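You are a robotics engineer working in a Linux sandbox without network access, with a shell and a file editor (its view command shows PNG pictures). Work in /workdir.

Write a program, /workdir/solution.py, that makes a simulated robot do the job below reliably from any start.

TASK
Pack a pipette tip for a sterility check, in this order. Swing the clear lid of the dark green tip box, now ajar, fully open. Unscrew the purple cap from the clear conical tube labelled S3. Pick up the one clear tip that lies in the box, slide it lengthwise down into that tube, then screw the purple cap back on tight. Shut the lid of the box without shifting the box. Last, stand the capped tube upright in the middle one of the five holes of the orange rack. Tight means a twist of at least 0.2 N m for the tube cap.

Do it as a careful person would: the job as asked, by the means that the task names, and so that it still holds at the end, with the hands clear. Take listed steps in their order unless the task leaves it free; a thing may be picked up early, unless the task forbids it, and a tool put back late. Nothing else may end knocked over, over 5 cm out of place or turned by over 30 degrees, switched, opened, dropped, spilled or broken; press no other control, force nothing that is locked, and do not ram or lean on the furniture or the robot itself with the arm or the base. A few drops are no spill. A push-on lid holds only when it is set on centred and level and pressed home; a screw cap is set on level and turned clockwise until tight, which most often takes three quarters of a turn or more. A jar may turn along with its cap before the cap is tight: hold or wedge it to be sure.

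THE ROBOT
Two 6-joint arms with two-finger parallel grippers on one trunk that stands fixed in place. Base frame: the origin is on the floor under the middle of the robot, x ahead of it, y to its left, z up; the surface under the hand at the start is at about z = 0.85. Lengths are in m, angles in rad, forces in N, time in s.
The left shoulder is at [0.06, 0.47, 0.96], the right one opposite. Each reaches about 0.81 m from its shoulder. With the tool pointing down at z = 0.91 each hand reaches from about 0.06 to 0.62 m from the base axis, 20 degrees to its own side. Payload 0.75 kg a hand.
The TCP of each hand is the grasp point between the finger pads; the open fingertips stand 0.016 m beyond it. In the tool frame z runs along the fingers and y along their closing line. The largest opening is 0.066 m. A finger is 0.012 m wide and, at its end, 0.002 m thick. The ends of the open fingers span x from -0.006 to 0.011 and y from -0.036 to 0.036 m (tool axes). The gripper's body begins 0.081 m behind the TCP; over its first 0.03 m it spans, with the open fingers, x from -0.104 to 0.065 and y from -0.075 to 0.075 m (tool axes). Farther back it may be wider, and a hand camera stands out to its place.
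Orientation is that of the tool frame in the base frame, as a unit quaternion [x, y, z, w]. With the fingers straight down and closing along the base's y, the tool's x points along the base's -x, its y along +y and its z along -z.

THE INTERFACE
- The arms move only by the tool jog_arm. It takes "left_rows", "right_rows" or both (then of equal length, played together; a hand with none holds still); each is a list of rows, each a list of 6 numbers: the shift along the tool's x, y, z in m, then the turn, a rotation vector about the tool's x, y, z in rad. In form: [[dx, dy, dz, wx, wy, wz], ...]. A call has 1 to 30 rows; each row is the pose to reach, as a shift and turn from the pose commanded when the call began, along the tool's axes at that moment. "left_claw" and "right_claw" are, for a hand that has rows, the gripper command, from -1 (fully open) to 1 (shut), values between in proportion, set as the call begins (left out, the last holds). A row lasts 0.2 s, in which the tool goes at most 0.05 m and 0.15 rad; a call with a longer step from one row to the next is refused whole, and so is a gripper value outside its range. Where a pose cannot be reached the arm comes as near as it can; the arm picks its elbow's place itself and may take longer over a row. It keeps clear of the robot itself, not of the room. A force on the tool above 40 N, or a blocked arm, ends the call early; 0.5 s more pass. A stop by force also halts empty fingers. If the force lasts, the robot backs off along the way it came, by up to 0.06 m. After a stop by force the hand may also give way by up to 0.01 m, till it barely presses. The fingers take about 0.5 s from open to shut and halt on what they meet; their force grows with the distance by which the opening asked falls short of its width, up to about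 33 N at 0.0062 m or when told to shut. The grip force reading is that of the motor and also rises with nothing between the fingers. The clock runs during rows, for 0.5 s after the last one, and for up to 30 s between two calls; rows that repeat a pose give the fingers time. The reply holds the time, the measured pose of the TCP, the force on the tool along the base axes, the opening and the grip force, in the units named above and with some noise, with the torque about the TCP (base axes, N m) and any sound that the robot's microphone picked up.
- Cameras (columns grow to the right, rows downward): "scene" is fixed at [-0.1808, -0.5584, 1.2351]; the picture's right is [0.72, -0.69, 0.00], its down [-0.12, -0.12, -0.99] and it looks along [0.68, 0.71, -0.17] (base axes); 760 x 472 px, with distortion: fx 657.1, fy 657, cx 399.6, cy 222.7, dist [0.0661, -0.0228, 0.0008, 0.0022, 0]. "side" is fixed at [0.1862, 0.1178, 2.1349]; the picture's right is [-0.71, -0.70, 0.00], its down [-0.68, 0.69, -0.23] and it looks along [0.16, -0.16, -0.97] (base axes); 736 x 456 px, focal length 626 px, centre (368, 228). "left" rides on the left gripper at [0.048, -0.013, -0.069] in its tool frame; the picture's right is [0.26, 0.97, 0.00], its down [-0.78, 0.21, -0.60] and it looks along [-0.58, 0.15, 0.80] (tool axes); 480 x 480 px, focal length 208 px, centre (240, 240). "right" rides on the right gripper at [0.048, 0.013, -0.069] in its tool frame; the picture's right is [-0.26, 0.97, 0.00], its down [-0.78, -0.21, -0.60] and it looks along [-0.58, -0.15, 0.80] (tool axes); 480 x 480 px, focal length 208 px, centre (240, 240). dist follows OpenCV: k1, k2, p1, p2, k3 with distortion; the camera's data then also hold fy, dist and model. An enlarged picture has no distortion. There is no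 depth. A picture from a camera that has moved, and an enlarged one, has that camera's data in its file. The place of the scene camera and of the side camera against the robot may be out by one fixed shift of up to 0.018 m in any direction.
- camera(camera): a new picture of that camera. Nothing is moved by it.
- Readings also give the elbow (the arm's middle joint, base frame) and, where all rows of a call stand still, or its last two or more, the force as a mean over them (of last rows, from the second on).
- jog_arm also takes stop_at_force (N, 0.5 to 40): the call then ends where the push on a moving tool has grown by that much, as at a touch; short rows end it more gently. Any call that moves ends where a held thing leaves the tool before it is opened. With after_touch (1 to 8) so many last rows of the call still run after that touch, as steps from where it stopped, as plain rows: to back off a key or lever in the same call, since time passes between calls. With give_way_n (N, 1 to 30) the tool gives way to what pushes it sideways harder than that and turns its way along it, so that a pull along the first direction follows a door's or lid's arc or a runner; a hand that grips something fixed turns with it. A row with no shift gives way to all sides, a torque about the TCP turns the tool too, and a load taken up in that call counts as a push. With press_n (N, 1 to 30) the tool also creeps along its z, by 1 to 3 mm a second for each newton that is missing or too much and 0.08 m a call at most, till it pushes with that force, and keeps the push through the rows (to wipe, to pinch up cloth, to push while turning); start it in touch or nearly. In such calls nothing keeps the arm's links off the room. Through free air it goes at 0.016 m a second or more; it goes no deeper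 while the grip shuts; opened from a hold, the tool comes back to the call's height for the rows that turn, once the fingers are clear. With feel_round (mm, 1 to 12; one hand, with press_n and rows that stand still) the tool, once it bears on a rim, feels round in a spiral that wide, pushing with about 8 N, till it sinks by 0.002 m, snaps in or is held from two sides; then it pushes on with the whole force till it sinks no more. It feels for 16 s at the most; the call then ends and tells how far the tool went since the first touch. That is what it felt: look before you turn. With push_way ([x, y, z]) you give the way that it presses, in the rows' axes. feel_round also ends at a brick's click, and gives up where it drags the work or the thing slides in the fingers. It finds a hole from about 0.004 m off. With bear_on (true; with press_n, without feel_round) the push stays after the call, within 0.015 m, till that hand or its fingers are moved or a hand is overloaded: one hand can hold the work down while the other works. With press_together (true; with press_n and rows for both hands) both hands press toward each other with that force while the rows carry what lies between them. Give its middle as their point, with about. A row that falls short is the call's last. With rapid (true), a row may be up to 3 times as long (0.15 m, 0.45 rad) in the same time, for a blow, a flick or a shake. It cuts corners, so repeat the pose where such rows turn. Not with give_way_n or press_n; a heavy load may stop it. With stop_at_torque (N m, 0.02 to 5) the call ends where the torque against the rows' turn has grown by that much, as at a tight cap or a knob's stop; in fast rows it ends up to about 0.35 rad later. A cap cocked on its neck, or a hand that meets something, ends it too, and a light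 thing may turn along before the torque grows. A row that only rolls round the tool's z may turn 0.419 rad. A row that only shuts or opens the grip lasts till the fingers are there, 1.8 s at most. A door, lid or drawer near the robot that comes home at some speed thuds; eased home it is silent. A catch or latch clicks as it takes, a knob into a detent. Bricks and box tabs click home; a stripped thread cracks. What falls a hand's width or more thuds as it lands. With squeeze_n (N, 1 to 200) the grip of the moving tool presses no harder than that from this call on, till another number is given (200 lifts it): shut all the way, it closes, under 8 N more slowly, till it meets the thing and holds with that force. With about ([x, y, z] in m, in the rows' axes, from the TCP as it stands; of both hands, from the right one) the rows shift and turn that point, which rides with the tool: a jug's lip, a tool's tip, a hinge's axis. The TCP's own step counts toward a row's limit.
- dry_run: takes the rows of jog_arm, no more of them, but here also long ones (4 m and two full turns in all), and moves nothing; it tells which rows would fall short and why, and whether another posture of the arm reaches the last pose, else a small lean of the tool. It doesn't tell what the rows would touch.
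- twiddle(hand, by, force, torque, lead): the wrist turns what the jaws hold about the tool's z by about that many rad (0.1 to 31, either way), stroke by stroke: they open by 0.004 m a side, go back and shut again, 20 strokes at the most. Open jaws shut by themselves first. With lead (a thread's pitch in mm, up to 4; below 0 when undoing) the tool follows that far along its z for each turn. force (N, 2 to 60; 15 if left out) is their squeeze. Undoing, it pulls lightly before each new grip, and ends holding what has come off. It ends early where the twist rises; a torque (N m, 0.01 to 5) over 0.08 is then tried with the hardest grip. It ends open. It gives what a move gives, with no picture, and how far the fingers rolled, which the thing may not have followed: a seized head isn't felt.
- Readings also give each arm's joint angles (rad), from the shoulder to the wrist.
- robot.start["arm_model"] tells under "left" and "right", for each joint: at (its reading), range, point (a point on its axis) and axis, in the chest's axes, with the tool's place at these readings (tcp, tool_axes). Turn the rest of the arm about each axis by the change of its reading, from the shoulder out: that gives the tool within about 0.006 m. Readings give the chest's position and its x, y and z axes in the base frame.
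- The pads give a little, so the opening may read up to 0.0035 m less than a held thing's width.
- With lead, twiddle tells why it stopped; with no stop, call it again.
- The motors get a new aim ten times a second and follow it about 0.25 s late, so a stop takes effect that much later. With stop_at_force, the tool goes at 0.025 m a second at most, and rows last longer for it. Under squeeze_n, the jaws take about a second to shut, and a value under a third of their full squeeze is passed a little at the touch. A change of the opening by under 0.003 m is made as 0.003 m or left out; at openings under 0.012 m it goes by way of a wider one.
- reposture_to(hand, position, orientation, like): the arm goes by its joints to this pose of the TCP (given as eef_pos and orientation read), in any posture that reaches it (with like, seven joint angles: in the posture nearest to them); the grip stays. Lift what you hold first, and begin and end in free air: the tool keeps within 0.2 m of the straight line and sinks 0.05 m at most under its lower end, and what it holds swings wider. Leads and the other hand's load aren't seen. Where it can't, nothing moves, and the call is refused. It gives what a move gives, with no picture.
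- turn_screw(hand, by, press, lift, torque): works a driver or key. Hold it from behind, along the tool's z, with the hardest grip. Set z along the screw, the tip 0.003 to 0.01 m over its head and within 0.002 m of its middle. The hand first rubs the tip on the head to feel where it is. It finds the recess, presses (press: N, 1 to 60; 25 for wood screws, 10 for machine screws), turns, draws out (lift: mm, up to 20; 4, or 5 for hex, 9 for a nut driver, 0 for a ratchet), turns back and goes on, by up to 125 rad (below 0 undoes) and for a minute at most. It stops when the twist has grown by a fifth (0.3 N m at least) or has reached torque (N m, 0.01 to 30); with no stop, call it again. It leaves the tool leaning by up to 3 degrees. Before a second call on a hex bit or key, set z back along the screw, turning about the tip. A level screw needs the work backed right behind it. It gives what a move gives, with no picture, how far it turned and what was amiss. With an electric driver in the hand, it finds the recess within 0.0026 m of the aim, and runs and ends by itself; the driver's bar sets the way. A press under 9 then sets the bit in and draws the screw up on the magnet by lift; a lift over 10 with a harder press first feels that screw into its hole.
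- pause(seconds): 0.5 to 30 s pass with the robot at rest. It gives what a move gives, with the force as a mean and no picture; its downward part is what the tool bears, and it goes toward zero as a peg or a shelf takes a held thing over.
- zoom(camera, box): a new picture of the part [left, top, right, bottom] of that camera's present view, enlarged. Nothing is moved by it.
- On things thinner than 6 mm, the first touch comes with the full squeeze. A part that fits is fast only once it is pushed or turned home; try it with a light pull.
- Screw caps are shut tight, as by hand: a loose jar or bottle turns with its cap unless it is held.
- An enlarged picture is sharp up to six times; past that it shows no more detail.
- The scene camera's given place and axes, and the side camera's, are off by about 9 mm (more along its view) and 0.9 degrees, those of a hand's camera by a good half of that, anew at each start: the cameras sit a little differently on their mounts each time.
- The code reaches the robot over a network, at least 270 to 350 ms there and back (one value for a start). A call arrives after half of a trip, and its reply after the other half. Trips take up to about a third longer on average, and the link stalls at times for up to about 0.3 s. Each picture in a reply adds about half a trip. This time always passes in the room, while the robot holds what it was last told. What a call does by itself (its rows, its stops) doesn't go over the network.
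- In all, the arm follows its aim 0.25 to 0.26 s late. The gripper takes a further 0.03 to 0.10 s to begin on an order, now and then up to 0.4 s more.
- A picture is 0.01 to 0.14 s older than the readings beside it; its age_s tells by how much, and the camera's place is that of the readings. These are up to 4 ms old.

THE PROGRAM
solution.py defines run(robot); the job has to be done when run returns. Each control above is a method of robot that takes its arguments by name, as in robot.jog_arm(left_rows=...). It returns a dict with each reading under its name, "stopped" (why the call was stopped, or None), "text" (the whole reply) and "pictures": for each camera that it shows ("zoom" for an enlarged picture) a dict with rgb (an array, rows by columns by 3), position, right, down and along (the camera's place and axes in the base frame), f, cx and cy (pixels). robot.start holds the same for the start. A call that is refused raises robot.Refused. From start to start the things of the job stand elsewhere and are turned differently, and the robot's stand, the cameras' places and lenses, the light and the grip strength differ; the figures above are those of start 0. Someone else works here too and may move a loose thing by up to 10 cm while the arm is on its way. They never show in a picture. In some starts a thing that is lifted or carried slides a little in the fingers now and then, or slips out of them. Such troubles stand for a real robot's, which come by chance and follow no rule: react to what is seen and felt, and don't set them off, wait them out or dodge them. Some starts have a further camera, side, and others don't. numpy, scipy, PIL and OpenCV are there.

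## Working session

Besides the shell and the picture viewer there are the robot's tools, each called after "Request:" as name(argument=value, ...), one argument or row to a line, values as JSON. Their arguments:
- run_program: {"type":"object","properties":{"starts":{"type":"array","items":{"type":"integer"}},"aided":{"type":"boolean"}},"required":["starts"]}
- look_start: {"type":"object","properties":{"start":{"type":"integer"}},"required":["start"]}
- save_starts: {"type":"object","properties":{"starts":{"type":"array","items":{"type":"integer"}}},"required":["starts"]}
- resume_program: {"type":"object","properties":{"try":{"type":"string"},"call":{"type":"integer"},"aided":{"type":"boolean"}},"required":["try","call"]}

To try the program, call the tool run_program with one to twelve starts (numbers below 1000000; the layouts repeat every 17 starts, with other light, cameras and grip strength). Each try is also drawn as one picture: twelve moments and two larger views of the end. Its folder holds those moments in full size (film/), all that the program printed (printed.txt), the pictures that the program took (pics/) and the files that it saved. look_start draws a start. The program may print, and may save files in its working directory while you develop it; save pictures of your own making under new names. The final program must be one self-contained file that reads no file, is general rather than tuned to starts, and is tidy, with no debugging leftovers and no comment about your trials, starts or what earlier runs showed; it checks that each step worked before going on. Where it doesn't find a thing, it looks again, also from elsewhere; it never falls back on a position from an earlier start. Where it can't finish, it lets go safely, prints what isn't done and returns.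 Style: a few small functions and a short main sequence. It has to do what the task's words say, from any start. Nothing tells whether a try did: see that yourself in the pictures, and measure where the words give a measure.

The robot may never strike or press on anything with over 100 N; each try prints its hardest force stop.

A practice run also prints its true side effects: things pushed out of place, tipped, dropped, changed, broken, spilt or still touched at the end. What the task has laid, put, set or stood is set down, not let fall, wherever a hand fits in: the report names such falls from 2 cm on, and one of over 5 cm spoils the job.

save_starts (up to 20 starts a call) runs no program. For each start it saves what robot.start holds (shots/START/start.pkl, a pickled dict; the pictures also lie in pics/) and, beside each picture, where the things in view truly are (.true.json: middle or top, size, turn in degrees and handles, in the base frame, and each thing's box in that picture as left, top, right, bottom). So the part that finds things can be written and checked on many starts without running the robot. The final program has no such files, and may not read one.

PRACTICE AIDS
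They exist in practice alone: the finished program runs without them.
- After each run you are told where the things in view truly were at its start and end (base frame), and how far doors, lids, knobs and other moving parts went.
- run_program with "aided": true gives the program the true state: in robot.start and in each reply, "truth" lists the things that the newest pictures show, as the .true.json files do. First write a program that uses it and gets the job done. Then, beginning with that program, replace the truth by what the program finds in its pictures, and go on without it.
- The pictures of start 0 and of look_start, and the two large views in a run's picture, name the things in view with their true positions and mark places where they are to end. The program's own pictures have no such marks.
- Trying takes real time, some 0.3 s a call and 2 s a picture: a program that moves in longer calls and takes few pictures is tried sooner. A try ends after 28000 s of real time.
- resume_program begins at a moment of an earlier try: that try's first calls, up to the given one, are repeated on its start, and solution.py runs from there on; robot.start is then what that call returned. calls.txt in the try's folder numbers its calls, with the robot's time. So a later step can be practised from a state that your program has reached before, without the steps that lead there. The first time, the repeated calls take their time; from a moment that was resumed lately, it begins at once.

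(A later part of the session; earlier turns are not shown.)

```bash
cd /workdir; cat > summ.py <<'E'
import pickle, numpy as np, json, glob,sys
for s in range(17):
    d=pickle.load(open(f'shots/{s}/start.pkl','rb'))
    th={}
    for f in glob.glob(f'shots/{s}/pics/*.true.json'):
        for t in json.load(open(f))['things']: th[t['name']]=t
    print('---',s,list(d['pictures']),'L',d['left_eef_pos'],'R',d['right_eef_pos'],d['chest position'], 'sh',d['arm_model']['left']['point'][1],d['arm_model']['right']['point'][1])
    for n,t in th.items():
        if n in('glass vial','tube cap'): continue
        print('   ',n,{k:v for k,v in t.items() if k not in('name','box','moves','shut_open')})
E
python3 summ.py
```

```text
--- 0 ['scene', 'right', 'left', 'side'] L [0.2798, 0.079, 1.1485] R [0.3019, -0.1852, 1.1498] [-0.0001, -0.0, 0.96] sh [0.06, 0.47, 0.0] [0.06, -0.47, 0.0]
    tip box lid {'centre': [0.437, -0.15, 0.972], 'handles': [[0.381, -0.15, 0.972]], 'axis': [0.0, 1.0, 0.0], 'pivot': [0.47, -0.15, 0.927], 'now': 29.8}
    sample tube {'centre': [0.369, -0.018, 0.906], 'size': [0.029, 0.028, 0.113], 'yaw': -96.0, 'tilt': 0, 'foot_top_z': [0.85, 0.963]}
    fresh pipette tip {'centre': [0.399, -0.194, 0.943], 'size': [0.01, 0.01, 0.088], 'yaw': 8.0, 'tilt': 93, 'foot_top_z': [0.935, 0.951]}
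    tube rack hole 3 {'top': [0.463, 0.11, 0.854], 'size': [0.032, 0.032], 'yaw': -90.0}
    tip box {'centre': [0.42, -0.15, 0.895], 'size': [0.128, 0.092, 0.09], 'yaw': -90.0, 'tilt': 0, 'foot_top_z': [0.85, 0.94]}
    tube rack {'centre': [0.463, 0.11, 0.877], 'size': [0.22, 0.072, 0.055], 'yaw': -90.0, 'tilt': 0, 'foot_top_z': [0.85, 0.905]}
    sample pot cap {'centre': [0.569, -0.096, 0.901], 'size': [0.034, 0.034, 0.012], 'yaw': -90.0, 'tilt': 0, 'foot_top_z': [0.895, 0.907]}
    sample pot {'centre': [0.569, -0.096, 0.877], 'size': [0.032, 0.032, 0.054], 'yaw': -90.0, 'tilt': 0, 'foot_top_z': [0.85, 0.904]}
--- 1 ['scene', 'right', 'left', 'side'] L [0.3005, 0.4696, 1.1581] R [0.2878, -0.2075, 1.15] [0.0001, -0.0001, 0.9598] sh [0.06, 0.47, 0.0] [0.06, -0.47, 0.0]
    tip box lid {'centre': [0.487, -0.15, 0.972], 'handles': [[0.431, -0.15, 0.972]], 'axis': [0.0, 1.0, 0.0], 'pivot': [0.52, -0.15, 0.927], 'now': 29.8}
    sample tube {'centre': [0.325, -0.061, 0.906], 'size': [0.029, 0.028, 0.113], 'yaw': 28.0, 'tilt': 0, 'foot_top_z': [0.85, 0.963]}
    fresh pipette tip {'centre': [0.449, -0.194, 0.943], 'size': [0.01, 0.01, 0.088], 'yaw': 8.0, 'tilt': 93, 'foot_top_z': [0.935, 0.951]}
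    tube rack hole 3 {'top': [0.513, 0.11, 0.854], 'size': [0.032, 0.032], 'yaw': -90.0}
    tip box {'centre': [0.47, -0.15, 0.895], 'size': [0.128, 0.092, 0.09], 'yaw': -90.0, 'tilt': 0, 'foot_top_z': [0.85, 0.94]}
    dispensing stand {'centre': [0.46, 0.725, 0.98], 'size': [0.17, 0.14, 0.26], 'yaw': -90.0, 'tilt': 0, 'foot_top_z': [0.85, 1.11]}
    sample pot cap {'centre': [0.619, -0.096, 0.901], 'size': [0.034, 0.034, 0.012], 'yaw': -90.0, 'tilt': 0, 'foot_top_z': [0.895, 0.907]}
    pipette plunger {'centre': [0.64, -0.45, 1.096], 'handles': [[0.64, -0.45, 1.099]], 'axis': [0.0, 0.0, -1.0], 'now': -0.0}
    hand pipette {'centre': [0.64, -0.45, 0.985], 'size': [0.034, 0.034, 0.183], 'yaw': -90.0, 'tilt': 180, 'foot_top_z': [0.894, 1.077]}
    sample pot {'centre': [0.619, -0.096, 0.877], 'size': [0.032, 0.032, 0.054], 'yaw': -90.0, 'tilt': 0, 'foot_top_z': [0.85, 0.904]}
--- 2 ['scene', 'right', 'left', 'side'] L [0.3007, 0.4699, 1.1586] R [0.2923, -0.2012, 1.1505] [0.0001, 0.0, 0.9599] sh [0.06, 0.47, 0.0] [0.06, -0.47, 0.0]
    tip box lid {'centre': [0.437, -0.15, 0.972], 'handles': [[0.381, -0.15, 0.972]], 'axis': [0.0, 1.0, 0.0], 'pivot': [0.47, -0.15, 0.927], 'now': 29.8}
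    sample tube {'centre': [0.46, -0.037, 0.906], 'size': [0.029, 0.028, 0.113], 'yaw': 147.0, 'tilt': 0, 'foot_top_z': [0.85, 0.963]}
    fresh pipette tip {'centre': [0.399, -0.194, 0.943], 'size': [0.01, 0.01, 0.088], 'yaw': 8.0, 'tilt': 93, 'foot_top_z': [0.935, 0.951]}
    tube rack hole 3 {'top': [0.463, 0.11, 0.854], 'size': [0.032, 0.032], 'yaw': -90.0}
    tip box {'centre': [0.42, -0.15, 0.895], 'size': [0.128, 0.092, 0.09], 'yaw': -90.0, 'tilt': 0, 'foot_top_z': [0.85, 0.94]}
    sample pot cap {'centre': [0.569, -0.096, 0.901], 'size': [0.034, 0.034, 0.012], 'yaw': -90.0, 'tilt': 0, 'foot_top_z': [0.895, 0.907]}
    pipette plunger {'centre': [0.59, -0.45, 1.096], 'handles': [[0.59, -0.45, 1.099]], 'axis': [0.0, 0.0, -1.0], 'now': -0.0}
    dispensing stand {'centre': [0.41, 0.725, 0.98], 'size': [0.17, 0.14, 0.26], 'yaw': -90.0, 'tilt': 0, 'foot_top_z': [0.85, 1.11]}
    sample pot {'centre': [0.569, -0.096, 0.877], 'size': [0.032, 0.032, 0.054], 'yaw': -90.0, 'tilt': 0, 'foot_top_z': [0.85, 0.904]}
    hand pipette {'centre': [0.59, -0.45, 0.985], 'size': [0.034, 0.034, 0.183], 'yaw': -90.0, 'tilt': 180, 'foot_top_z': [0.894, 1.077]}
    tube rack {'centre': [0.463, 0.11, 0.877], 'size': [0.22, 0.072, 0.055], 'yaw': -90.0, 'tilt': 0, 'foot_top_z': [0.85, 0.905]}
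--- 3 ['scene', 'right', 'left', 'side'] L [0.3003, 0.4699, 1.1579] R [0.2804, -0.2167, 1.1506] [0.0, 0.0, 0.96] sh [0.06, 0.47, 0.0] [0.06, -0.47, 0.0]
    tip box lid {'centre': [0.437, -0.2, 0.972], 'handles': [[0.381, -0.2, 0.972]], 'axis': [0.0, 1.0, 0.0], 'pivot': [0.47, -0.2, 0.927], 'now': 29.8}
    sample tube {'centre': [0.306, -0.045, 0.906], 'size': [0.029, 0.028, 0.113], 'yaw': 123.0, 'tilt': 0, 'foot_top_z': [0.85, 0.963]}
    fresh pipette tip {'centre': [0.399, -0.244, 0.943], 'size': [0.01, 0.01, 0.088], 'yaw': 8.0, 'tilt': 93, 'foot_top_z': [0.935, 0.951]}
    tube rack hole 3 {'top': [0.463, 0.06, 0.854], 'size': [0.032, 0.032], 'yaw': -90.0}
    tip box {'centre': [0.42, -0.2, 0.895], 'size': [0.128, 0.092, 0.09], 'yaw': -90.0, 'tilt': 0, 'foot_top_z': [0.85, 0.94]}
    dispensing stand {'centre': [0.41, 0.675, 0.98], 'size': [0.17, 0.14, 0.26], 'yaw': -90.0, 'tilt': 0, 'foot_top_z': [0.85, 1.11]}
    sample pot cap {'centre': [0.569, -0.146, 0.901], 'size': [0.034, 0.034, 0.012], 'yaw': -90.0, 'tilt': 0, 'foot_top_z': [0.895, 0.907]}
    sample pot {'centre': [0.569, -0.146, 0.877], 'size': [0.032, 0.032, 0.054], 'yaw': -90.0, 'tilt': 0, 'foot_top_z': [0.85, 0.904]}
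    pipette plunger {'centre': [0.59, -0.5, 1.096], 'handles': [[0.59, -0.5, 1.099]], 'axis': [0.0, 0.0, -1.0], 'now': -0.0}
    tube rack {'centre': [0.463, 0.06, 0.877], 'size': [0.22, 0.072, 0.055], 'yaw': -90.0, 'tilt': 0, 'foot_top_z': [0.85, 0.905]}
    hand pipette {'centre': [0.59, -0.5, 0.985], 'size': [0.034, 0.034, 0.183], 'yaw': -90.0, 'tilt': 180, 'foot_top_z': [0.894, 1.077]}
--- 4 ['scene', 'right', 'left', 'side'] L [0.2999, 0.4698, 1.1582] R [0.2732, -0.2262, 1.1505] [-0.0002, 0.0001, 0.96] sh [0.06, 0.47, 0.0] [0.06, -0.47, 0.0]
    tip box lid {'centre': [0.437, -0.2, 0.972], 'handles': [[0.381, -0.2, 0.972]], 'axis': [0.0, 1.0, 0.0], 'pivot': [0.47, -0.2, 0.927], 'now': 29.8}
    sample tube {'centre': [0.322, -0.029, 0.906], 'size': [0.029, 0.028, 0.113], 'yaw': -161.0, 'tilt': 0, 'foot_top_z': [0.85, 0.963]}
    fresh pipette tip {'centre': [0.399, -0.244, 0.943], 'size': [0.01, 0.01, 0.088], 'yaw': 8.0, 'tilt': 93, 'foot_top_z': [0.935, 0.951]}
    tip box {'centre': [0.42, -0.2, 0.895], 'size': [0.128, 0.092, 0.09], 'yaw': -90.0, 'tilt': 0, 'foot_top_z': [0.85, 0.94]}
    dispensing stand {'centre': [0.41, 0.675, 0.98], 'size': [0.17, 0.14, 0.26], 'yaw': -90.0, 'tilt': 0, 'foot_top_z': [0.85, 1.11]}
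    sample pot cap {'centre': [0.569, -0.146, 0.901], 'size': [0.034, 0.034, 0.012], 'yaw': -90.0, 'tilt': 0, 'foot_top_z': [0.895, 0.907]}
    sample pot {'centre': [0.569, -0.146, 0.877], 'size': [0.032, 0.032, 0.054], 'yaw': -90.0, 'tilt': 0, 'foot_top_z': [0.85, 0.904]}
    pipette plunger {'centre': [0.59, -0.5, 1.096], 'handles': [[0.59, -0.5, 1.099]], 'axis': [0.0, 0.0, -1.0], 'now': -0.0}
    hand pipette {'centre': [0.59, -0.5, 0.985], 'size': [0.034, 0.034, 0.183], 'yaw': -90.0, 'tilt': 180, 'foot_top_z': [0.894, 1.077]}
    tube rack {'centre': [0.463, 0.06, 0.877], 'size': [0.22, 0.072, 0.055], 'yaw': -90.0, 'tilt': 0, 'foot_top_z': [0.85, 0.905]}
    carboy cap {'centre': [0.704, 0.667, 1.034], 'size': [0.07, 0.07, 0.344], 'yaw': -90.0, 'tilt': 0, 'foot_top_z': [0.862, 1.206]}
--- 5 ['scene', 'right', 'left', 'side'] L [0.3001, 0.4698, 1.1579] R [0.2912, -0.202, 1.1507] [0.0001, -0.0001, 0.9601] sh [0.06, 0.47, 0.0] [0.06, -0.47, 0.0]
    tip box lid {'centre': [0.487, -0.15, 0.972], 'handles': [[0.431, -0.15, 0.972]], 'axis': [0.0, 1.0, 0.0], 'pivot': [0.52, -0.15, 0.927], 'now': 29.8}
    sample tube {'centre': [0.378, -0.077, 0.906], 'size': [0.029, 0.028, 0.113], 'yaw': 87.0, 'tilt': 0, 'foot_top_z': [0.85, 0.963]}
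    fresh pipette tip {'centre': [0.449, -0.194, 0.943], 'size': [0.01, 0.01, 0.088], 'yaw': 8.0, 'tilt': 93, 'foot_top_z': [0.935, 0.951]}
    tube rack hole 3 {'top': [0.513, 0.11, 0.854], 'size': [0.032, 0.032], 'yaw': -90.0}
    tip box {'centre': [0.47, -0.15, 0.895], 'size': [0.128, 0.092, 0.09], 'yaw': -90.0, 'tilt': 0, 'foot_top_z': [0.85, 0.94]}
    dispensing stand {'centre': [0.46, 0.725, 0.98], 'size': [0.17, 0.14, 0.26], 'yaw': -90.0, 'tilt': 0, 'foot_top_z': [0.85, 1.11]}
    sample pot cap {'centre': [0.619, -0.096, 0.901], 'size': [0.034, 0.034, 0.012], 'yaw': -90.0, 'tilt': 0, 'foot_top_z': [0.895, 0.907]}
    pipette plunger {'centre': [0.64, -0.45, 1.096], 'handles': [[0.64, -0.45, 1.099]], 'axis': [0.0, 0.0, -1.0], 'now': -0.0}
    sample pot {'centre': [0.619, -0.096, 0.877], 'size': [0.032, 0.032, 0.054], 'yaw': -90.0, 'tilt': 0, 'foot_top_z': [0.85, 0.904]}
    hand pipette {'centre': [0.64, -0.45, 0.985], 'size': [0.034, 0.034, 0.183], 'yaw': -90.0, 'tilt': 180, 'foot_top_z': [0.894, 1.077]}
--- 6 ['scene', 'right', 'left', 'side'] L [0.3001, 0.4696, 1.1574] R [0.2787, -0.2188, 1.1494] [-0.0, 0.0001, 0.9599] sh [0.06, 0.47, 0.0] [0.06, -0.47, 0.0]
    tip box lid {'centre': [0.437, -0.15, 0.972], 'handles': [[0.381, -0.15, 0.972]], 'axis': [0.0, 1.0, 0.0], 'pivot': [0.47, -0.15, 0.927], 'now': 29.8}
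    sample tube {'centre': [0.274, -0.096, 0.906], 'size': [0.029, 0.028, 0.113], 'yaw': 167.0, 'tilt': 0, 'foot_top_z': [0.85, 0.963]}
    fresh pipette tip {'centre': [0.399, -0.194, 0.943], 'size': [0.01, 0.01, 0.088], 'yaw': 8.0, 'tilt': 93, 'foot_top_z': [0.935, 0.951]}
    tube rack hole 3 {'top': [0.463, 0.11, 0.854], 'size': [0.032, 0.032], 'yaw': -90.0}
    tip box {'centre': [0.42, -0.15, 0.895], 'size': [0.128, 0.092, 0.09], 'yaw': -90.0, 'tilt': 0, 'foot_top_z': [0.85, 0.94]}
    dispensing stand {'centre': [0.41, 0.725, 0.98], 'size': [0.17, 0.14, 0.26], 'yaw': -90.0, 'tilt': 0, 'foot_top_z': [0.85, 1.11]}
    sample pot cap {'centre': [0.569, -0.096, 0.901], 'size': [0.034, 0.034, 0.012], 'yaw': -90.0, 'tilt': 0, 'foot_top_z': [0.895, 0.907]}
    pipette plunger {'centre': [0.59, -0.45, 1.096], 'handles': [[0.59, -0.45, 1.099]], 'axis': [0.0, 0.0, -1.0], 'now': -0.0}
    hand pipette {'centre': [0.59, -0.45, 0.985], 'size': [0.034, 0.034, 0.183], 'yaw': -90.0, 'tilt': 180, 'foot_top_z': [0.894, 1.077]}
    sample pot {'centre': [0.569, -0.096, 0.877], 'size': [0.032, 0.032, 0.054], 'yaw': -90.0, 'tilt': 0, 'foot_top_z': [0.85, 0.904]}
--- 7 ['scene', 'right', 'left', 'side'] L [0.3004, 0.4705, 1.1578] R [0.2924, -0.2002, 1.1503] [0.0, -0.0, 0.9601] sh [0.06, 0.47, 0.0] [0.06, -0.47, 0.0]
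    tip box lid {'centre': [0.437, -0.15, 0.972], 'handles': [[0.381, -0.15, 0.972]], 'axis': [0.0, 1.0, 0.0], 'pivot': [0.47, -0.15, 0.927], 'now': 29.8}
    sample tube {'centre': [0.296, -0.028, 0.906], 'size': [0.029, 0.028, 0.113], 'yaw': 105.0, 'tilt': 0, 'foot_top_z': [0.85, 0.963]}
    fresh pipette tip {'centre': [0.399, -0.194, 0.943], 'size': [0.01, 0.01, 0.088], 'yaw': 8.0, 'tilt': 93, 'foot_top_z': [0.935, 0.951]}
    tube rack hole 3 {'top': [0.463, 0.11, 0.854], 'size': [0.032, 0.032], 'yaw': -90.0}
    tip box {'centre': [0.42, -0.15, 0.895], 'size': [0.128, 0.092, 0.09], 'yaw': -90.0, 'tilt': 0, 'foot_top_z': [0.85, 0.94]}
    sample pot cap {'centre': [0.569, -0.096, 0.901], 'size': [0.034, 0.034, 0.012], 'yaw': -90.0, 'tilt': 0, 'foot_top_z': [0.895, 0.907]}
    dispensing stand {'centre': [0.41, 0.725, 0.98], 'size': [0.17, 0.14, 0.26], 'yaw': -90.0, 'tilt': 0, 'foot_top_z': [0.85, 1.11]}
    sample pot {'centre': [0.569, -0.096, 0.877], 'size': [0.032, 0.032, 0.054], 'yaw': -90.0, 'tilt': 0, 'foot_top_z': [0.85, 0.904]}
--- 8 ['scene', 'right', 'left', 'side'] L [0.301, 0.4704, 1.1581] R [0.2576, -0.1337, 1.149] [0.0001, 0.0001, 0.9599] sh [0.06, 0.47, 0.0] [0.06, -0.47, 0.0]
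    tip box lid {'centre': [0.437, -0.15, 0.972], 'handles': [[0.381, -0.15, 0.972]], 'axis': [0.0, 1.0, 0.0], 'pivot': [0.47, -0.15, 0.927], 'now': 29.8}
    sample tube {'centre': [0.37, 0.057, 0.906], 'size': [0.029, 0.028, 0.113], 'yaw': -26.0, 'tilt': 0, 'foot_top_z': [0.85, 0.963]}
    fresh pipette tip {'centre': [0.399, -0.194, 0.943], 'size': [0.01, 0.01, 0.088], 'yaw': 8.0, 'tilt': 93, 'foot_top_z': [0.935, 0.951]}
    tube rack hole 3 {'top': [0.463, 0.11, 0.854], 'size': [0.032, 0.032], 'yaw': -90.0}
    tip box {'centre': [0.42, -0.15, 0.895], 'size': [0.128, 0.092, 0.09], 'yaw': -90.0, 'tilt': 0, 'foot_top_z': [0.85, 0.94]}
    dispensing stand {'centre': [0.41, 0.725, 0.98], 'size': [0.17, 0.14, 0.26], 'yaw': -90.0, 'tilt': 0, 'foot_top_z': [0.85, 1.11]}
    sample pot cap {'centre': [0.569, -0.096, 0.901], 'size': [0.034, 0.034, 0.012], 'yaw': -90.0, 'tilt': 0, 'foot_top_z': [0.895, 0.907]}
    tube rack {'centre': [0.463, 0.11, 0.877], 'size': [0.22, 0.072, 0.055], 'yaw': -90.0, 'tilt': 0, 'foot_top_z': [0.85, 0.905]}
    sample pot {'centre': [0.569, -0.096, 0.877], 'size': [0.032, 0.032, 0.054], 'yaw': -90.0, 'tilt': 0, 'foot_top_z': [0.85, 0.904]}
--- 9 ['scene', 'right', 'left', 'side'] L [0.3007, 0.4707, 1.1579] R [0.2819, -0.2151, 1.1502] [-0.0, 0.0001, 0.9602] sh [0.06, 0.47, 0.0] [0.06, -0.47, 0.0]
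    tip box lid {'centre': [0.437, -0.15, 0.972], 'handles': [[0.381, -0.15, 0.972]], 'axis': [0.0, 1.0, 0.0], 'pivot': [0.47, -0.15, 0.927], 'now': 29.8}
    sample tube {'centre': [0.327, -0.05, 0.906], 'size': [0.029, 0.028, 0.113], 'yaw': -64.0, 'tilt': 0, 'foot_top_z': [0.85, 0.963]}
    fresh pipette tip {'centre': [0.399, -0.194, 0.943], 'size': [0.01, 0.01, 0.088], 'yaw': 8.0, 'tilt': 93, 'foot_top_z': [0.935, 0.951]}
    tube rack hole 3 {'top': [0.463, 0.11, 0.854], 'size': [0.032, 0.032], 'yaw': -90.0}
    tip box {'centre': [0.42, -0.15, 0.895], 'size': [0.128, 0.092, 0.09], 'yaw': -90.0, 'tilt': 0, 'foot_top_z': [0.85, 0.94]}
    pipette plunger {'centre': [0.59, -0.45, 1.096], 'handles': [[0.59, -0.45, 1.099]], 'axis': [0.0, 0.0, -1.0], 'now': -0.0}
    dispensing stand {'centre': [0.41, 0.725, 0.98], 'size': [0.17, 0.14, 0.26], 'yaw': -90.0, 'tilt': 0, 'foot_top_z': [0.85, 1.11]}
    sample pot cap {'centre': [0.569, -0.096, 0.901], 'size': [0.034, 0.034, 0.012], 'yaw': -90.0, 'tilt': 0, 'foot_top_z': [0.895, 0.907]}
    hand pipette {'centre': [0.59, -0.45, 0.985], 'size': [0.034, 0.034, 0.183], 'yaw': -90.0, 'tilt': 180, 'foot_top_z': [0.894, 1.077]}
    sample pot {'centre': [0.569, -0.096, 0.877], 'size': [0.032, 0.032, 0.054], 'yaw': -90.0, 'tilt': 0, 'foot_top_z': [0.85, 0.904]}
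--- 10 ['scene', 'right', 'left', 'side'] L [0.3005, 0.4699, 1.1585] R [0.2927, -0.2001, 1.1502] [0.0001, 0.0001, 0.96] sh [0.06, 0.47, 0.0] [0.06, -0.47, 0.0]
    tip box lid {'centre': [0.437, -0.15, 0.972], 'handles': [[0.381, -0.15, 0.972]], 'axis': [0.0, 1.0, 0.0], 'pivot': [0.47, -0.15, 0.927], 'now': 29.8}
    sample tube {'centre': [0.36, 0.036, 0.906], 'size': [0.029, 0.028, 0.113], 'yaw': 13.0, 'tilt': 0, 'foot_top_z': [0.85, 0.963]}
    fresh pipette tip {'centre': [0.399, -0.194, 0.943], 'size': [0.01, 0.01, 0.088], 'yaw': 8.0, 'tilt': 93, 'foot_top_z': [0.935, 0.951]}
    tip box {'centre': [0.42, -0.15, 0.895], 'size': [0.128, 0.092, 0.09], 'yaw': -90.0, 'tilt': 0, 'foot_top_z': [0.85, 0.94]}
    sample pot cap {'centre': [0.569, -0.096, 0.901], 'size': [0.034, 0.034, 0.012], 'yaw': -90.0, 'tilt': 0, 'foot_top_z': [0.895, 0.907]}
    dispensing stand {'centre': [0.41, 0.725, 0.98], 'size': [0.17, 0.14, 0.26], 'yaw': -90.0, 'tilt': 0, 'foot_top_z': [0.85, 1.11]}
    pipette plunger {'centre': [0.59, -0.45, 1.096], 'handles': [[0.59, -0.45, 1.099]], 'axis': [0.0, 0.0, -1.0], 'now': -0.0}
    sample pot {'centre': [0.569, -0.096, 0.877], 'size': [0.032, 0.032, 0.054], 'yaw': -90.0, 'tilt': 0, 'foot_top_z': [0.85, 0.904]}
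    hand pipette {'centre': [0.59, -0.45, 0.985], 'size': [0.034, 0.034, 0.183], 'yaw': -90.0, 'tilt': 180, 'foot_top_z': [0.894, 1.077]}
    tube rack {'centre': [0.463, 0.11, 0.877], 'size': [0.22, 0.072, 0.055], 'yaw': -90.0, 'tilt': 0, 'foot_top_z': [0.85, 0.905]}
--- 11 ['scene', 'right', 'left', 'side'] L [0.3003, 0.4703, 1.1582] R [0.2938, -0.1986, 1.15] [-0.0001, 0.0001, 0.9599] sh [0.06, 0.47, 0.0] [0.06, -0.47, 0.0]
    tip box lid {'centre': [0.437, -0.15, 0.972], 'handles': [[0.381, -0.15, 0.972]], 'axis': [0.0, 1.0, 0.0], 'pivot': [0.47, -0.15, 0.927], 'now': 29.8}
    sample tube {'centre': [0.331, 0.051, 0.906], 'size': [0.029, 0.028, 0.113], 'yaw': 32.0, 'tilt': 0, 'foot_top_z': [0.85, 0.963]}
    fresh pipette tip {'centre': [0.399, -0.194, 0.943], 'size': [0.01, 0.01, 0.088], 'yaw': 8.0, 'tilt': 93, 'foot_top_z': [0.935, 0.951]}
    tip box {'centre': [0.42, -0.15, 0.895], 'size': [0.128, 0.092, 0.09], 'yaw': -90.0, 'tilt': 0, 'foot_top_z': [0.85, 0.94]}
    sample pot cap {'centre': [0.569, -0.096, 0.901], 'size': [0.034, 0.034, 0.012], 'yaw': -90.0, 'tilt': 0, 'foot_top_z': [0.895, 0.907]}
    pipette plunger {'centre': [0.59, -0.45, 1.096], 'handles': [[0.59, -0.45, 1.099]], 'axis': [0.0, 0.0, -1.0], 'now': -0.0}
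    dispensing stand {'centre': [0.41, 0.725, 0.98], 'size': [0.17, 0.14, 0.26], 'yaw': -90.0, 'tilt': 0, 'foot_top_z': [0.85, 1.11]}
    sample pot {'centre': [0.569, -0.096, 0.877], 'size': [0.032, 0.032, 0.054], 'yaw': -90.0, 'tilt': 0, 'foot_top_z': [0.85, 0.904]}
    hand pipette {'centre': [0.59, -0.45, 0.985], 'size': [0.034, 0.034, 0.183], 'yaw': -90.0, 'tilt': 180, 'foot_top_z': [0.894, 1.077]}
    tube rack {'centre': [0.463, 0.11, 0.877], 'size': [0.22, 0.072, 0.055], 'yaw': -90.0, 'tilt': 0, 'foot_top_z': [0.85, 0.905]}
--- 12 ['scene', 'right', 'left', 'side'] L [0.3005, 0.4702, 1.1577] R [0.2712, -0.228, 1.151] [-0.0001, -0.0002, 0.9601] sh [0.06, 0.47, 0.0] [0.06, -0.47, 0.0]
    tip box lid {'centre': [0.437, -0.15, 0.972], 'handles': [[0.381, -0.15, 0.972]], 'axis': [0.0, 1.0, 0.0], 'pivot': [0.47, -0.15, 0.927], 'now': 29.8}
    sample tube {'centre': [0.335, -0.016, 0.906], 'size': [0.029, 0.028, 0.113], 'yaw': 95.0, 'tilt': 0, 'foot_top_z': [0.85, 0.963]}
    fresh pipette tip {'centre': [0.399, -0.194, 0.943], 'size': [0.01, 0.01, 0.088], 'yaw': 8.0, 'tilt': 93, 'foot_top_z': [0.935, 0.951]}
    tube rack hole 3 {'top': [0.463, 0.11, 0.854], 'size': [0.032, 0.032], 'yaw': -90.0}
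    tip box {'centre': [0.42, -0.15, 0.895], 'size': [0.128, 0.092, 0.09], 'yaw': -90.0, 'tilt': 0, 'foot_top_z': [0.85, 0.94]}
    pipette plunger {'centre': [0.59, -0.45, 1.096], 'handles': [[0.59, -0.45, 1.099]], 'axis': [0.0, 0.0, -1.0], 'now': -0.0}
    dispensing stand {'centre': [0.41, 0.725, 0.98], 'size': [0.17, 0.14, 0.26], 'yaw': -90.0, 'tilt': 0, 'foot_top_z': [0.85, 1.11]}
    sample pot cap {'centre': [0.569, -0.096, 0.901], 'size': [0.034, 0.034, 0.012], 'yaw': -90.0, 'tilt': 0, 'foot_top_z': [0.895, 0.907]}
    hand pipette {'centre': [0.59, -0.45, 0.985], 'size': [0.034, 0.034, 0.183], 'yaw': -90.0, 'tilt': 180, 'foot_top_z': [0.894, 1.077]}
    sample pot {'centre': [0.569, -0.096, 0.877], 'size': [0.032, 0.032, 0.054], 'yaw': -90.0, 'tilt': 0, 'foot_top_z': [0.85, 0.904]}
--- 13 ['scene', 'right', 'left', 'side'] L [0.3007, 0.4696, 1.1782] R [0.2831, -0.2134, 1.1813] [0.0001, -0.0, 0.96] sh [0.06, 0.47, 0.0] [0.06, -0.47, 0.0]
    tip box lid {'centre': [0.437, -0.15, 0.972], 'handles': [[0.381, -0.15, 0.972]], 'axis': [0.0, 1.0, 0.0], 'pivot': [0.47, -0.15, 0.927], 'now': 29.8}
    sample tube {'centre': [0.291, 0.011, 0.906], 'size': [0.029, 0.028, 0.113], 'yaw': -99.0, 'tilt': 0, 'foot_top_z': [0.85, 0.963]}
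    fresh pipette tip {'centre': [0.399, -0.194, 0.943], 'size': [0.01, 0.01, 0.088], 'yaw': 8.0, 'tilt': 93, 'foot_top_z': [0.935, 0.951]}
    tube rack hole 3 {'top': [0.463, 0.11, 0.854], 'size': [0.032, 0.032], 'yaw': -90.0}
    tip box {'centre': [0.42, -0.15, 0.895], 'size': [0.128, 0.092, 0.09], 'yaw': -90.0, 'tilt': 0, 'foot_top_z': [0.85, 0.94]}
    pipette plunger {'centre': [0.59, -0.45, 1.096], 'handles': [[0.59, -0.45, 1.099]], 'axis': [0.0, 0.0, -1.0], 'now': -0.0}
    dispensing stand {'centre': [0.41, 0.725, 0.98], 'size': [0.17, 0.14, 0.26], 'yaw': -90.0, 'tilt': 0, 'foot_top_z': [0.85, 1.11]}
    hand pipette {'centre': [0.59, -0.45, 0.985], 'size': [0.034, 0.034, 0.183], 'yaw': -90.0, 'tilt': 180, 'foot_top_z': [0.894, 1.077]}
    sample pot cap {'centre': [0.569, -0.096, 0.901], 'size': [0.034, 0.034, 0.012], 'yaw': -90.0, 'tilt': 0, 'foot_top_z': [0.895, 0.907]}
    sample pot {'centre': [0.569, -0.096, 0.877], 'size': [0.032, 0.032, 0.054], 'yaw': -90.0, 'tilt': 0, 'foot_top_z': [0.85, 0.904]}
--- 14 ['scene', 'right', 'left', 'side'] L [0.2578, 0.1338, 1.1495] R [0.2712, -0.1024, 1.1494] [-0.0, -0.0, 0.96] sh [0.06, 0.47, 0.0] [0.06, -0.47, 0.0]
    tip box lid {'centre': [0.537, -0.05, 0.972], 'handles': [[0.481, -0.05, 0.972]], 'axis': [0.0, 1.0, 0.0], 'pivot': [0.57, -0.05, 0.927], 'now': 29.8}
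    sample tube {'centre': [0.397, 0.027, 0.906], 'size': [0.029, 0.028, 0.113], 'yaw': 141.0, 'tilt': 0, 'foot_top_z': [0.85, 0.963]}
    fresh pipette tip {'centre': [0.499, -0.094, 0.943], 'size': [0.01, 0.01, 0.088], 'yaw': 8.0, 'tilt': 93, 'foot_top_z': [0.935, 0.951]}
    tube rack hole 3 {'top': [0.563, 0.21, 0.854], 'size': [0.032, 0.032], 'yaw': -90.0}
    tip box {'centre': [0.52, -0.05, 0.895], 'size': [0.128, 0.092, 0.09], 'yaw': -90.0, 'tilt': 0, 'foot_top_z': [0.85, 0.94]}
    tube rack {'centre': [0.563, 0.21, 0.877], 'size': [0.22, 0.072, 0.055], 'yaw': -90.0, 'tilt': 0, 'foot_top_z': [0.85, 0.905]}
--- 15 ['scene', 'right', 'left', 'side'] L [0.3002, 0.4702, 1.159] R [0.2909, -0.3008, 1.1509] [0.0, -0.0, 0.96] sh [0.06, 0.47, 0.0] [0.06, -0.47, 0.0]
    tip box lid {'centre': [0.437, -0.2, 0.972], 'handles': [[0.381, -0.2, 0.972]], 'axis': [0.0, 1.0, 0.0], 'pivot': [0.47, -0.2, 0.927], 'now': 29.8}
    sample tube {'centre': [0.279, -0.025, 0.906], 'size': [0.029, 0.028, 0.113], 'yaw': -41.0, 'tilt': 0, 'foot_top_z': [0.85, 0.963]}
    fresh pipette tip {'centre': [0.399, -0.244, 0.943], 'size': [0.01, 0.01, 0.088], 'yaw': 8.0, 'tilt': 93, 'foot_top_z': [0.935, 0.951]}
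    tube rack hole 3 {'top': [0.463, 0.06, 0.854], 'size': [0.032, 0.032], 'yaw': -90.0}
    tip box {'centre': [0.42, -0.2, 0.895], 'size': [0.128, 0.092, 0.09], 'yaw': -90.0, 'tilt': 0, 'foot_top_z': [0.85, 0.94]}
    pipette plunger {'centre': [0.59, -0.5, 1.096], 'handles': [[0.59, -0.5, 1.099]], 'axis': [0.0, 0.0, -1.0], 'now': -0.0}
    dispensing stand {'centre': [0.41, 0.675, 0.98], 'size': [0.17, 0.14, 0.26], 'yaw': -90.0, 'tilt': 0, 'foot_top_z': [0.85, 1.11]}
    hand pipette {'centre': [0.59, -0.5, 0.985], 'size': [0.034, 0.034, 0.183], 'yaw': -90.0, 'tilt': 180, 'foot_top_z': [0.894, 1.077]}
    sample pot cap {'centre': [0.569, -0.146, 0.901], 'size': [0.034, 0.034, 0.012], 'yaw': -90.0, 'tilt': 0, 'foot_top_z': [0.895, 0.907]}
    sample pot {'centre': [0.569, -0.146, 0.877], 'size': [0.032, 0.032, 0.054], 'yaw': -90.0, 'tilt': 0, 'foot_top_z': [0.85, 0.904]}
    pipette stand {'centre': [0.59, -0.5, 0.959], 'size': [0.1, 0.12, 0.219], 'yaw': -90.0, 'tilt': 0, 'foot_top_z': [0.85, 1.069]}
--- 16 ['scene', 'right', 'left', 'side'] L [0.3003, 0.47, 1.1577] R [0.3021, -0.1851, 1.1496] [0.0001, 0.0001, 0.96] sh [0.06, 0.47, 0.0] [0.06, -0.47, 0.0]
    tip box lid {'centre': [0.437, -0.15, 0.972], 'handles': [[0.381, -0.15, 0.972]], 'axis': [0.0, 1.0, 0.0], 'pivot': [0.47, -0.15, 0.927], 'now': 29.8}
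    sample tube {'centre': [0.356, -0.022, 0.906], 'size': [0.029, 0.028, 0.113], 'yaw': 73.0, 'tilt': 0, 'foot_top_z': [0.85, 0.963]}
    fresh pipette tip {'centre': [0.399, -0.194, 0.943], 'size': [0.01, 0.01, 0.088], 'yaw': 8.0, 'tilt': 93, 'foot_top_z': [0.935, 0.951]}
    tube rack hole 3 {'top': [0.463, 0.11, 0.854], 'size': [0.032, 0.032], 'yaw': -90.0}
    tip box {'centre': [0.42, -0.15, 0.895], 'size': [0.128, 0.092, 0.09], 'yaw': -90.0, 'tilt': 0, 'foot_top_z': [0.85, 0.94]}
    sample pot cap {'centre': [0.569, -0.096, 0.901], 'size': [0.034, 0.034, 0.012], 'yaw': -90.0, 'tilt': 0, 'foot_top_z': [0.895, 0.907]}
    sample pot {'centre': [0.569, -0.096, 0.877], 'size': [0.032, 0.032, 0.054], 'yaw': -90.0, 'tilt': 0, 'foot_top_z': [0.85, 0.904]}
    dispensing stand {'centre': [0.41, 0.725, 0.98], 'size': [0.17, 0.14, 0.26], 'yaw': -90.0, 'tilt': 0, 'foot_top_z': [0.85, 1.11]}
    pipette plunger {'centre': [0.59, -0.45, 1.096], 'handles': [[0.59, -0.45, 1.099]], 'axis': [0.0, 0.0, -1.0], 'now': -0.0}
    hand pipette {'centre': [0.59, -0.45, 0.985], 'size': [0.034, 0.034, 0.183], 'yaw': -90.0, 'tilt': 180, 'foot_top_z': [0.894, 1.077]}
    tube rack {'centre': [0.463, 0.11, 0.877], 'size': [0.22, 0.072, 0.055], 'yaw': -90.0, 'tilt': 0, 'foot_top_z': [0.85, 0.905]}
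```

```bash
cd /workdir; mkdir -p v; cat > mont.py <<'E'
import sys, numpy as np, cv2
def mont(ims, cols, out, scale=1.0):
    h=max(i.shape[0] for i in ims); w=max(i.shape[1] for i in ims)
    rows=(len(ims)+cols-1)//cols
    M=np.zeros((rows*h,cols*w,3),np.uint8)
    for k,i in enumerate(ims):
        M[(k//cols)*h:(k//cols)*h+i.shape[0],(k%cols)*w:(k%cols)*w+i.shape[1]]=i
    if scale!=1: M=cv2.resize(M,None,fx=scale,fy=scale,interpolation=cv2.INTER_AREA if scale<1 else cv2.INTER_CUBIC)
    cv2.imwrite(out,M)
if __name__=='__main__':
    out=sys.argv[1]; cols=int(sys.argv[2]); sc=float(sys.argv[3])
    ims=[]
    for f in sys.argv[4:]:
        i=cv2.imread(f); cv2.putText(i,'/'.join(f.split('/')[-3:]).replace('pics/','')[-28:],(4,16),0,0.55,(0,0,255),2); ims.append(i)
    mont(ims,cols,out,sc)
E
python3 mont.py v/a.png 3 0.8 shots/{0,1,2,3,4,5,6,8,14}/pics/000_scene.png; python3 mont.py v/b.png 3 1.0 shots/{1,2,5,6,8,14}/pics/000_right.png
```

```text
(no output)
```

View /workdir/v/a.png

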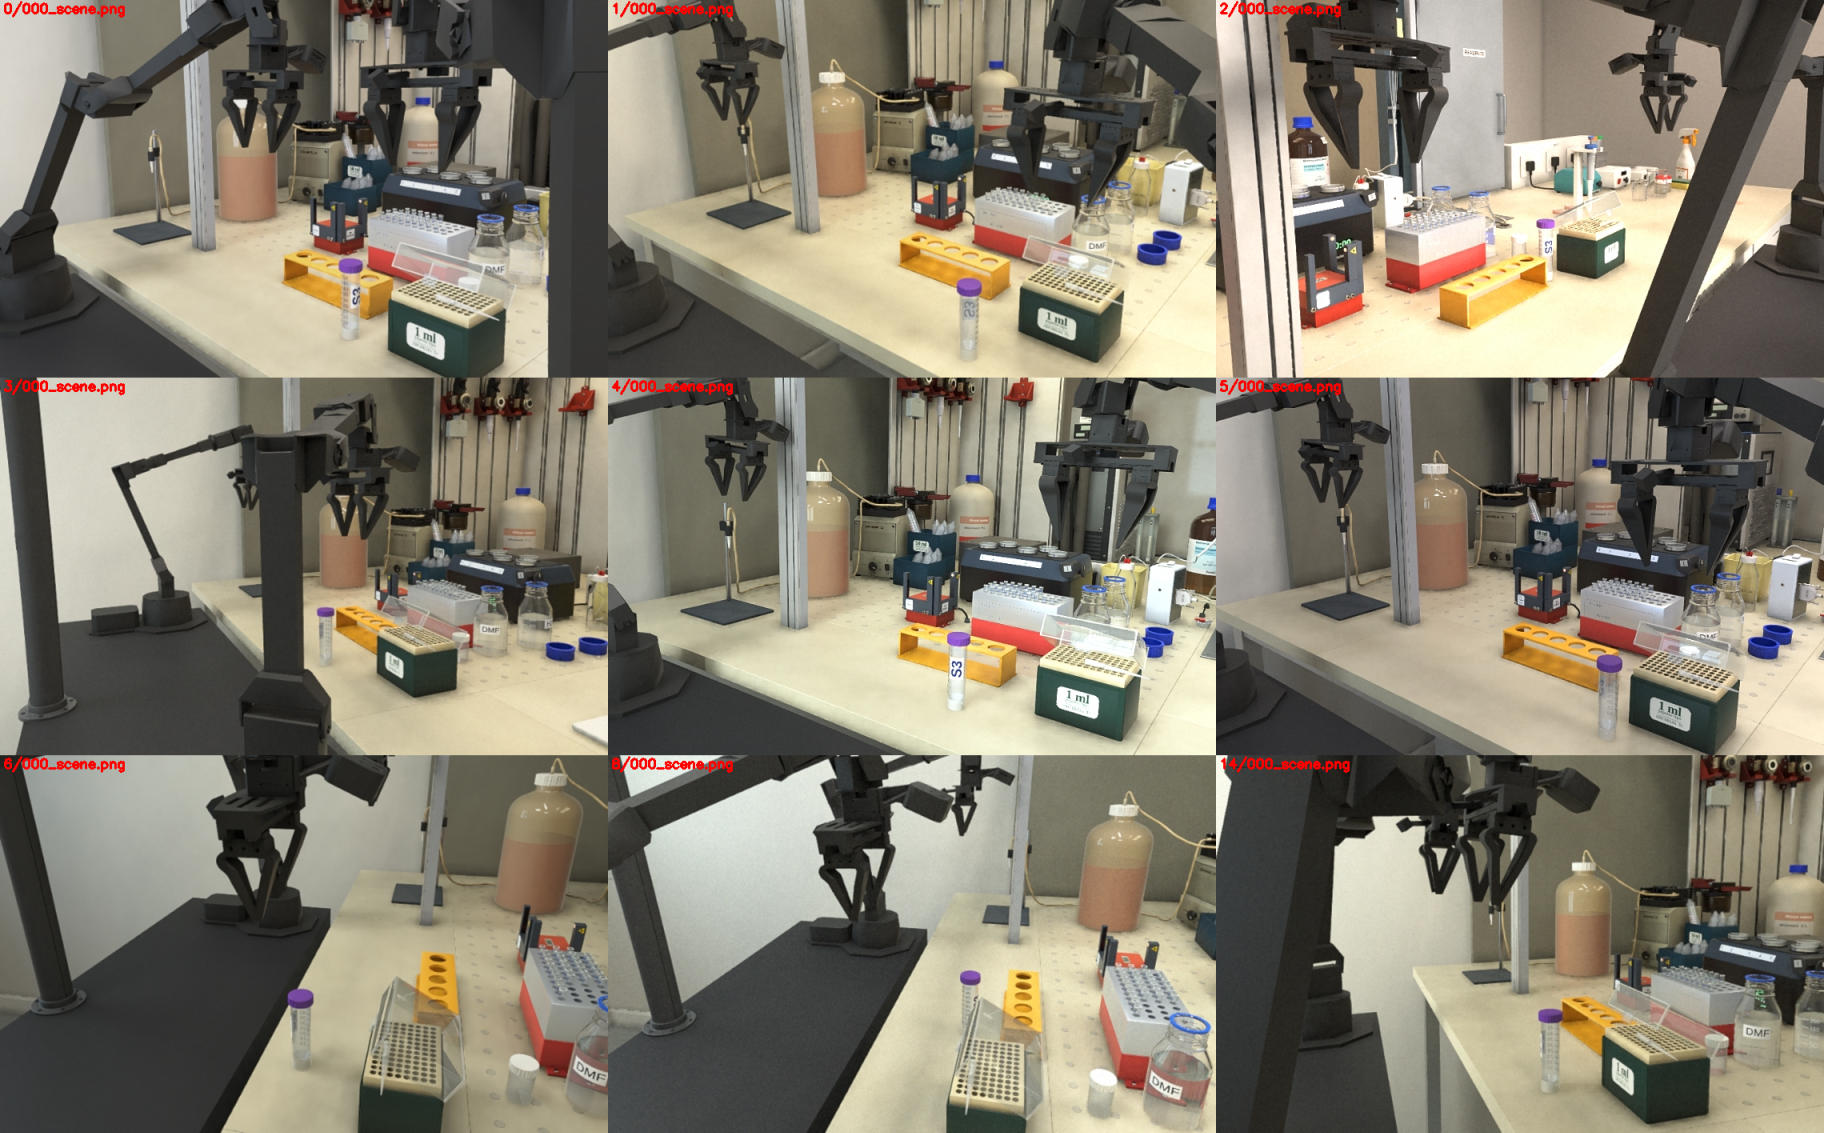

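View /workdir/v/b.png

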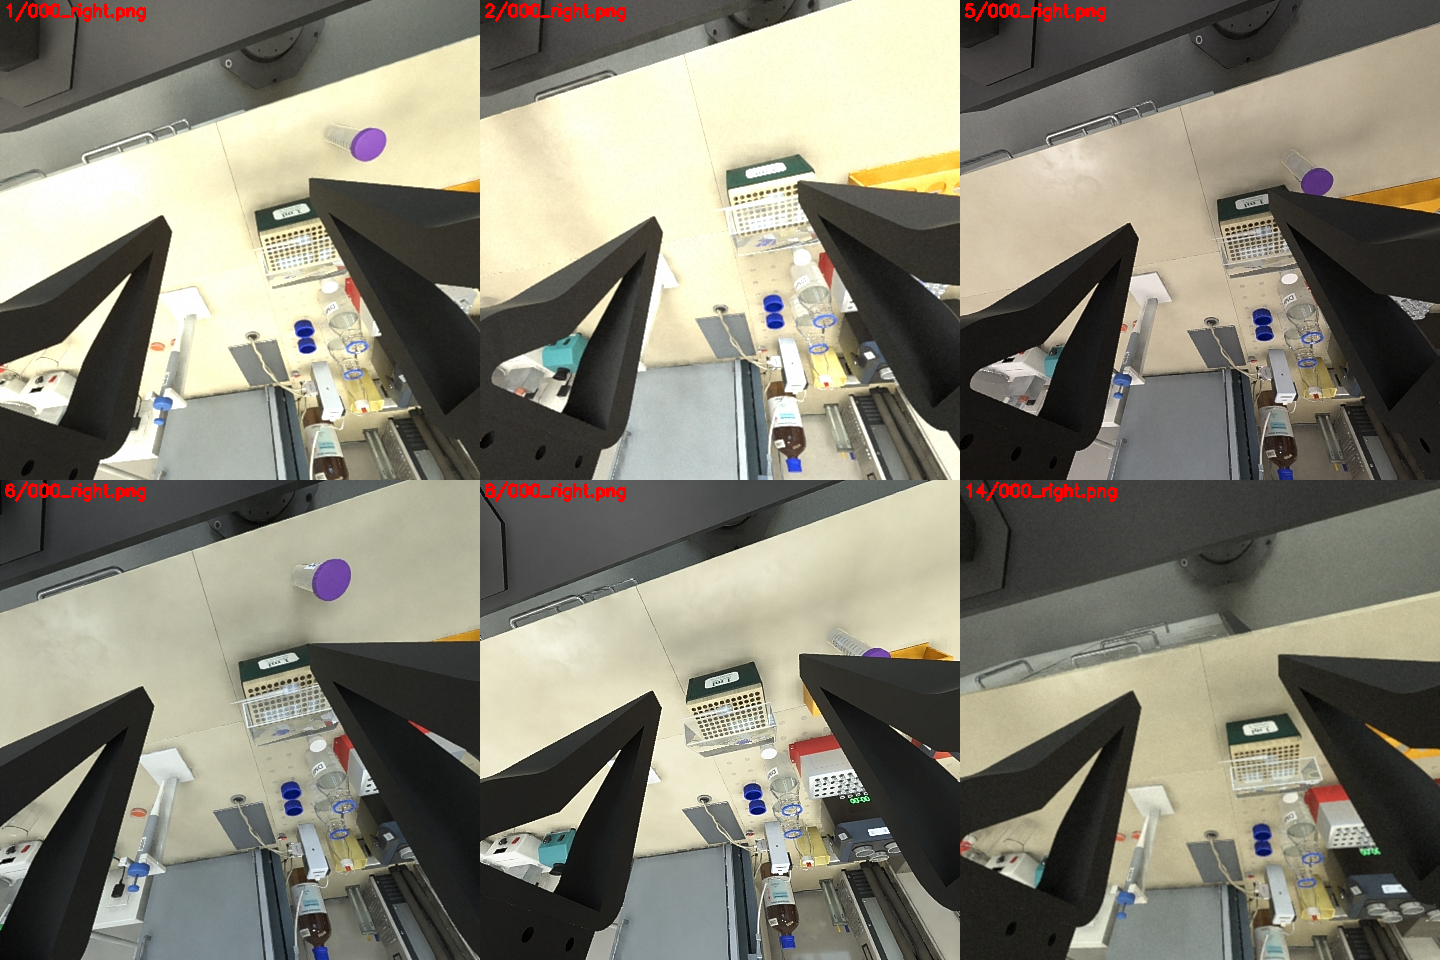

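```bash
cd /workdir; cat > solution.py <<'E'
import numpy as np, time
from scipy.spatial.transform import Rotation as Rot
def run(robot):
    r=robot.zoom(camera='scene', box=[470,290,660,472]); print(r['text']); print({k:v for k,v in r['pictures']['zoom'].items() if k!='rgb'}, r['pictures']['zoom']['rgb'].shape)
    r=robot.zoom(camera='scene', box=[380,315,500,435])
    r=robot.zoom(camera='scene', box=[520,330,650,420])
    r=robot.zoom(camera='scene', box=[340,300,500,410])
    r=robot.zoom(camera='right', box=[215,145,345,275]);print({k:v for k,v in r['pictures']['zoom'].items() if k!='rgb'}, r['pictures']['zoom']['rgb'].shape)
    r=robot.zoom(camera='side', box=[335,125,445,245])
    r=robot.zoom(camera='left', box=[150,165,300,290])
    r=robot.jog_arm(right_rows=[[0,0,0.01,0,0,0]],right_claw=1)
    print(r['text']); print(r.keys(), list(r['pictures']))
    print([t for t in r.get('truth',[])])
    r=robot.camera(camera='right')
    print(r['text']); print(r.keys(), list(r['pictures']))
    print(dir(robot))
E
```

```text
(no output)
```

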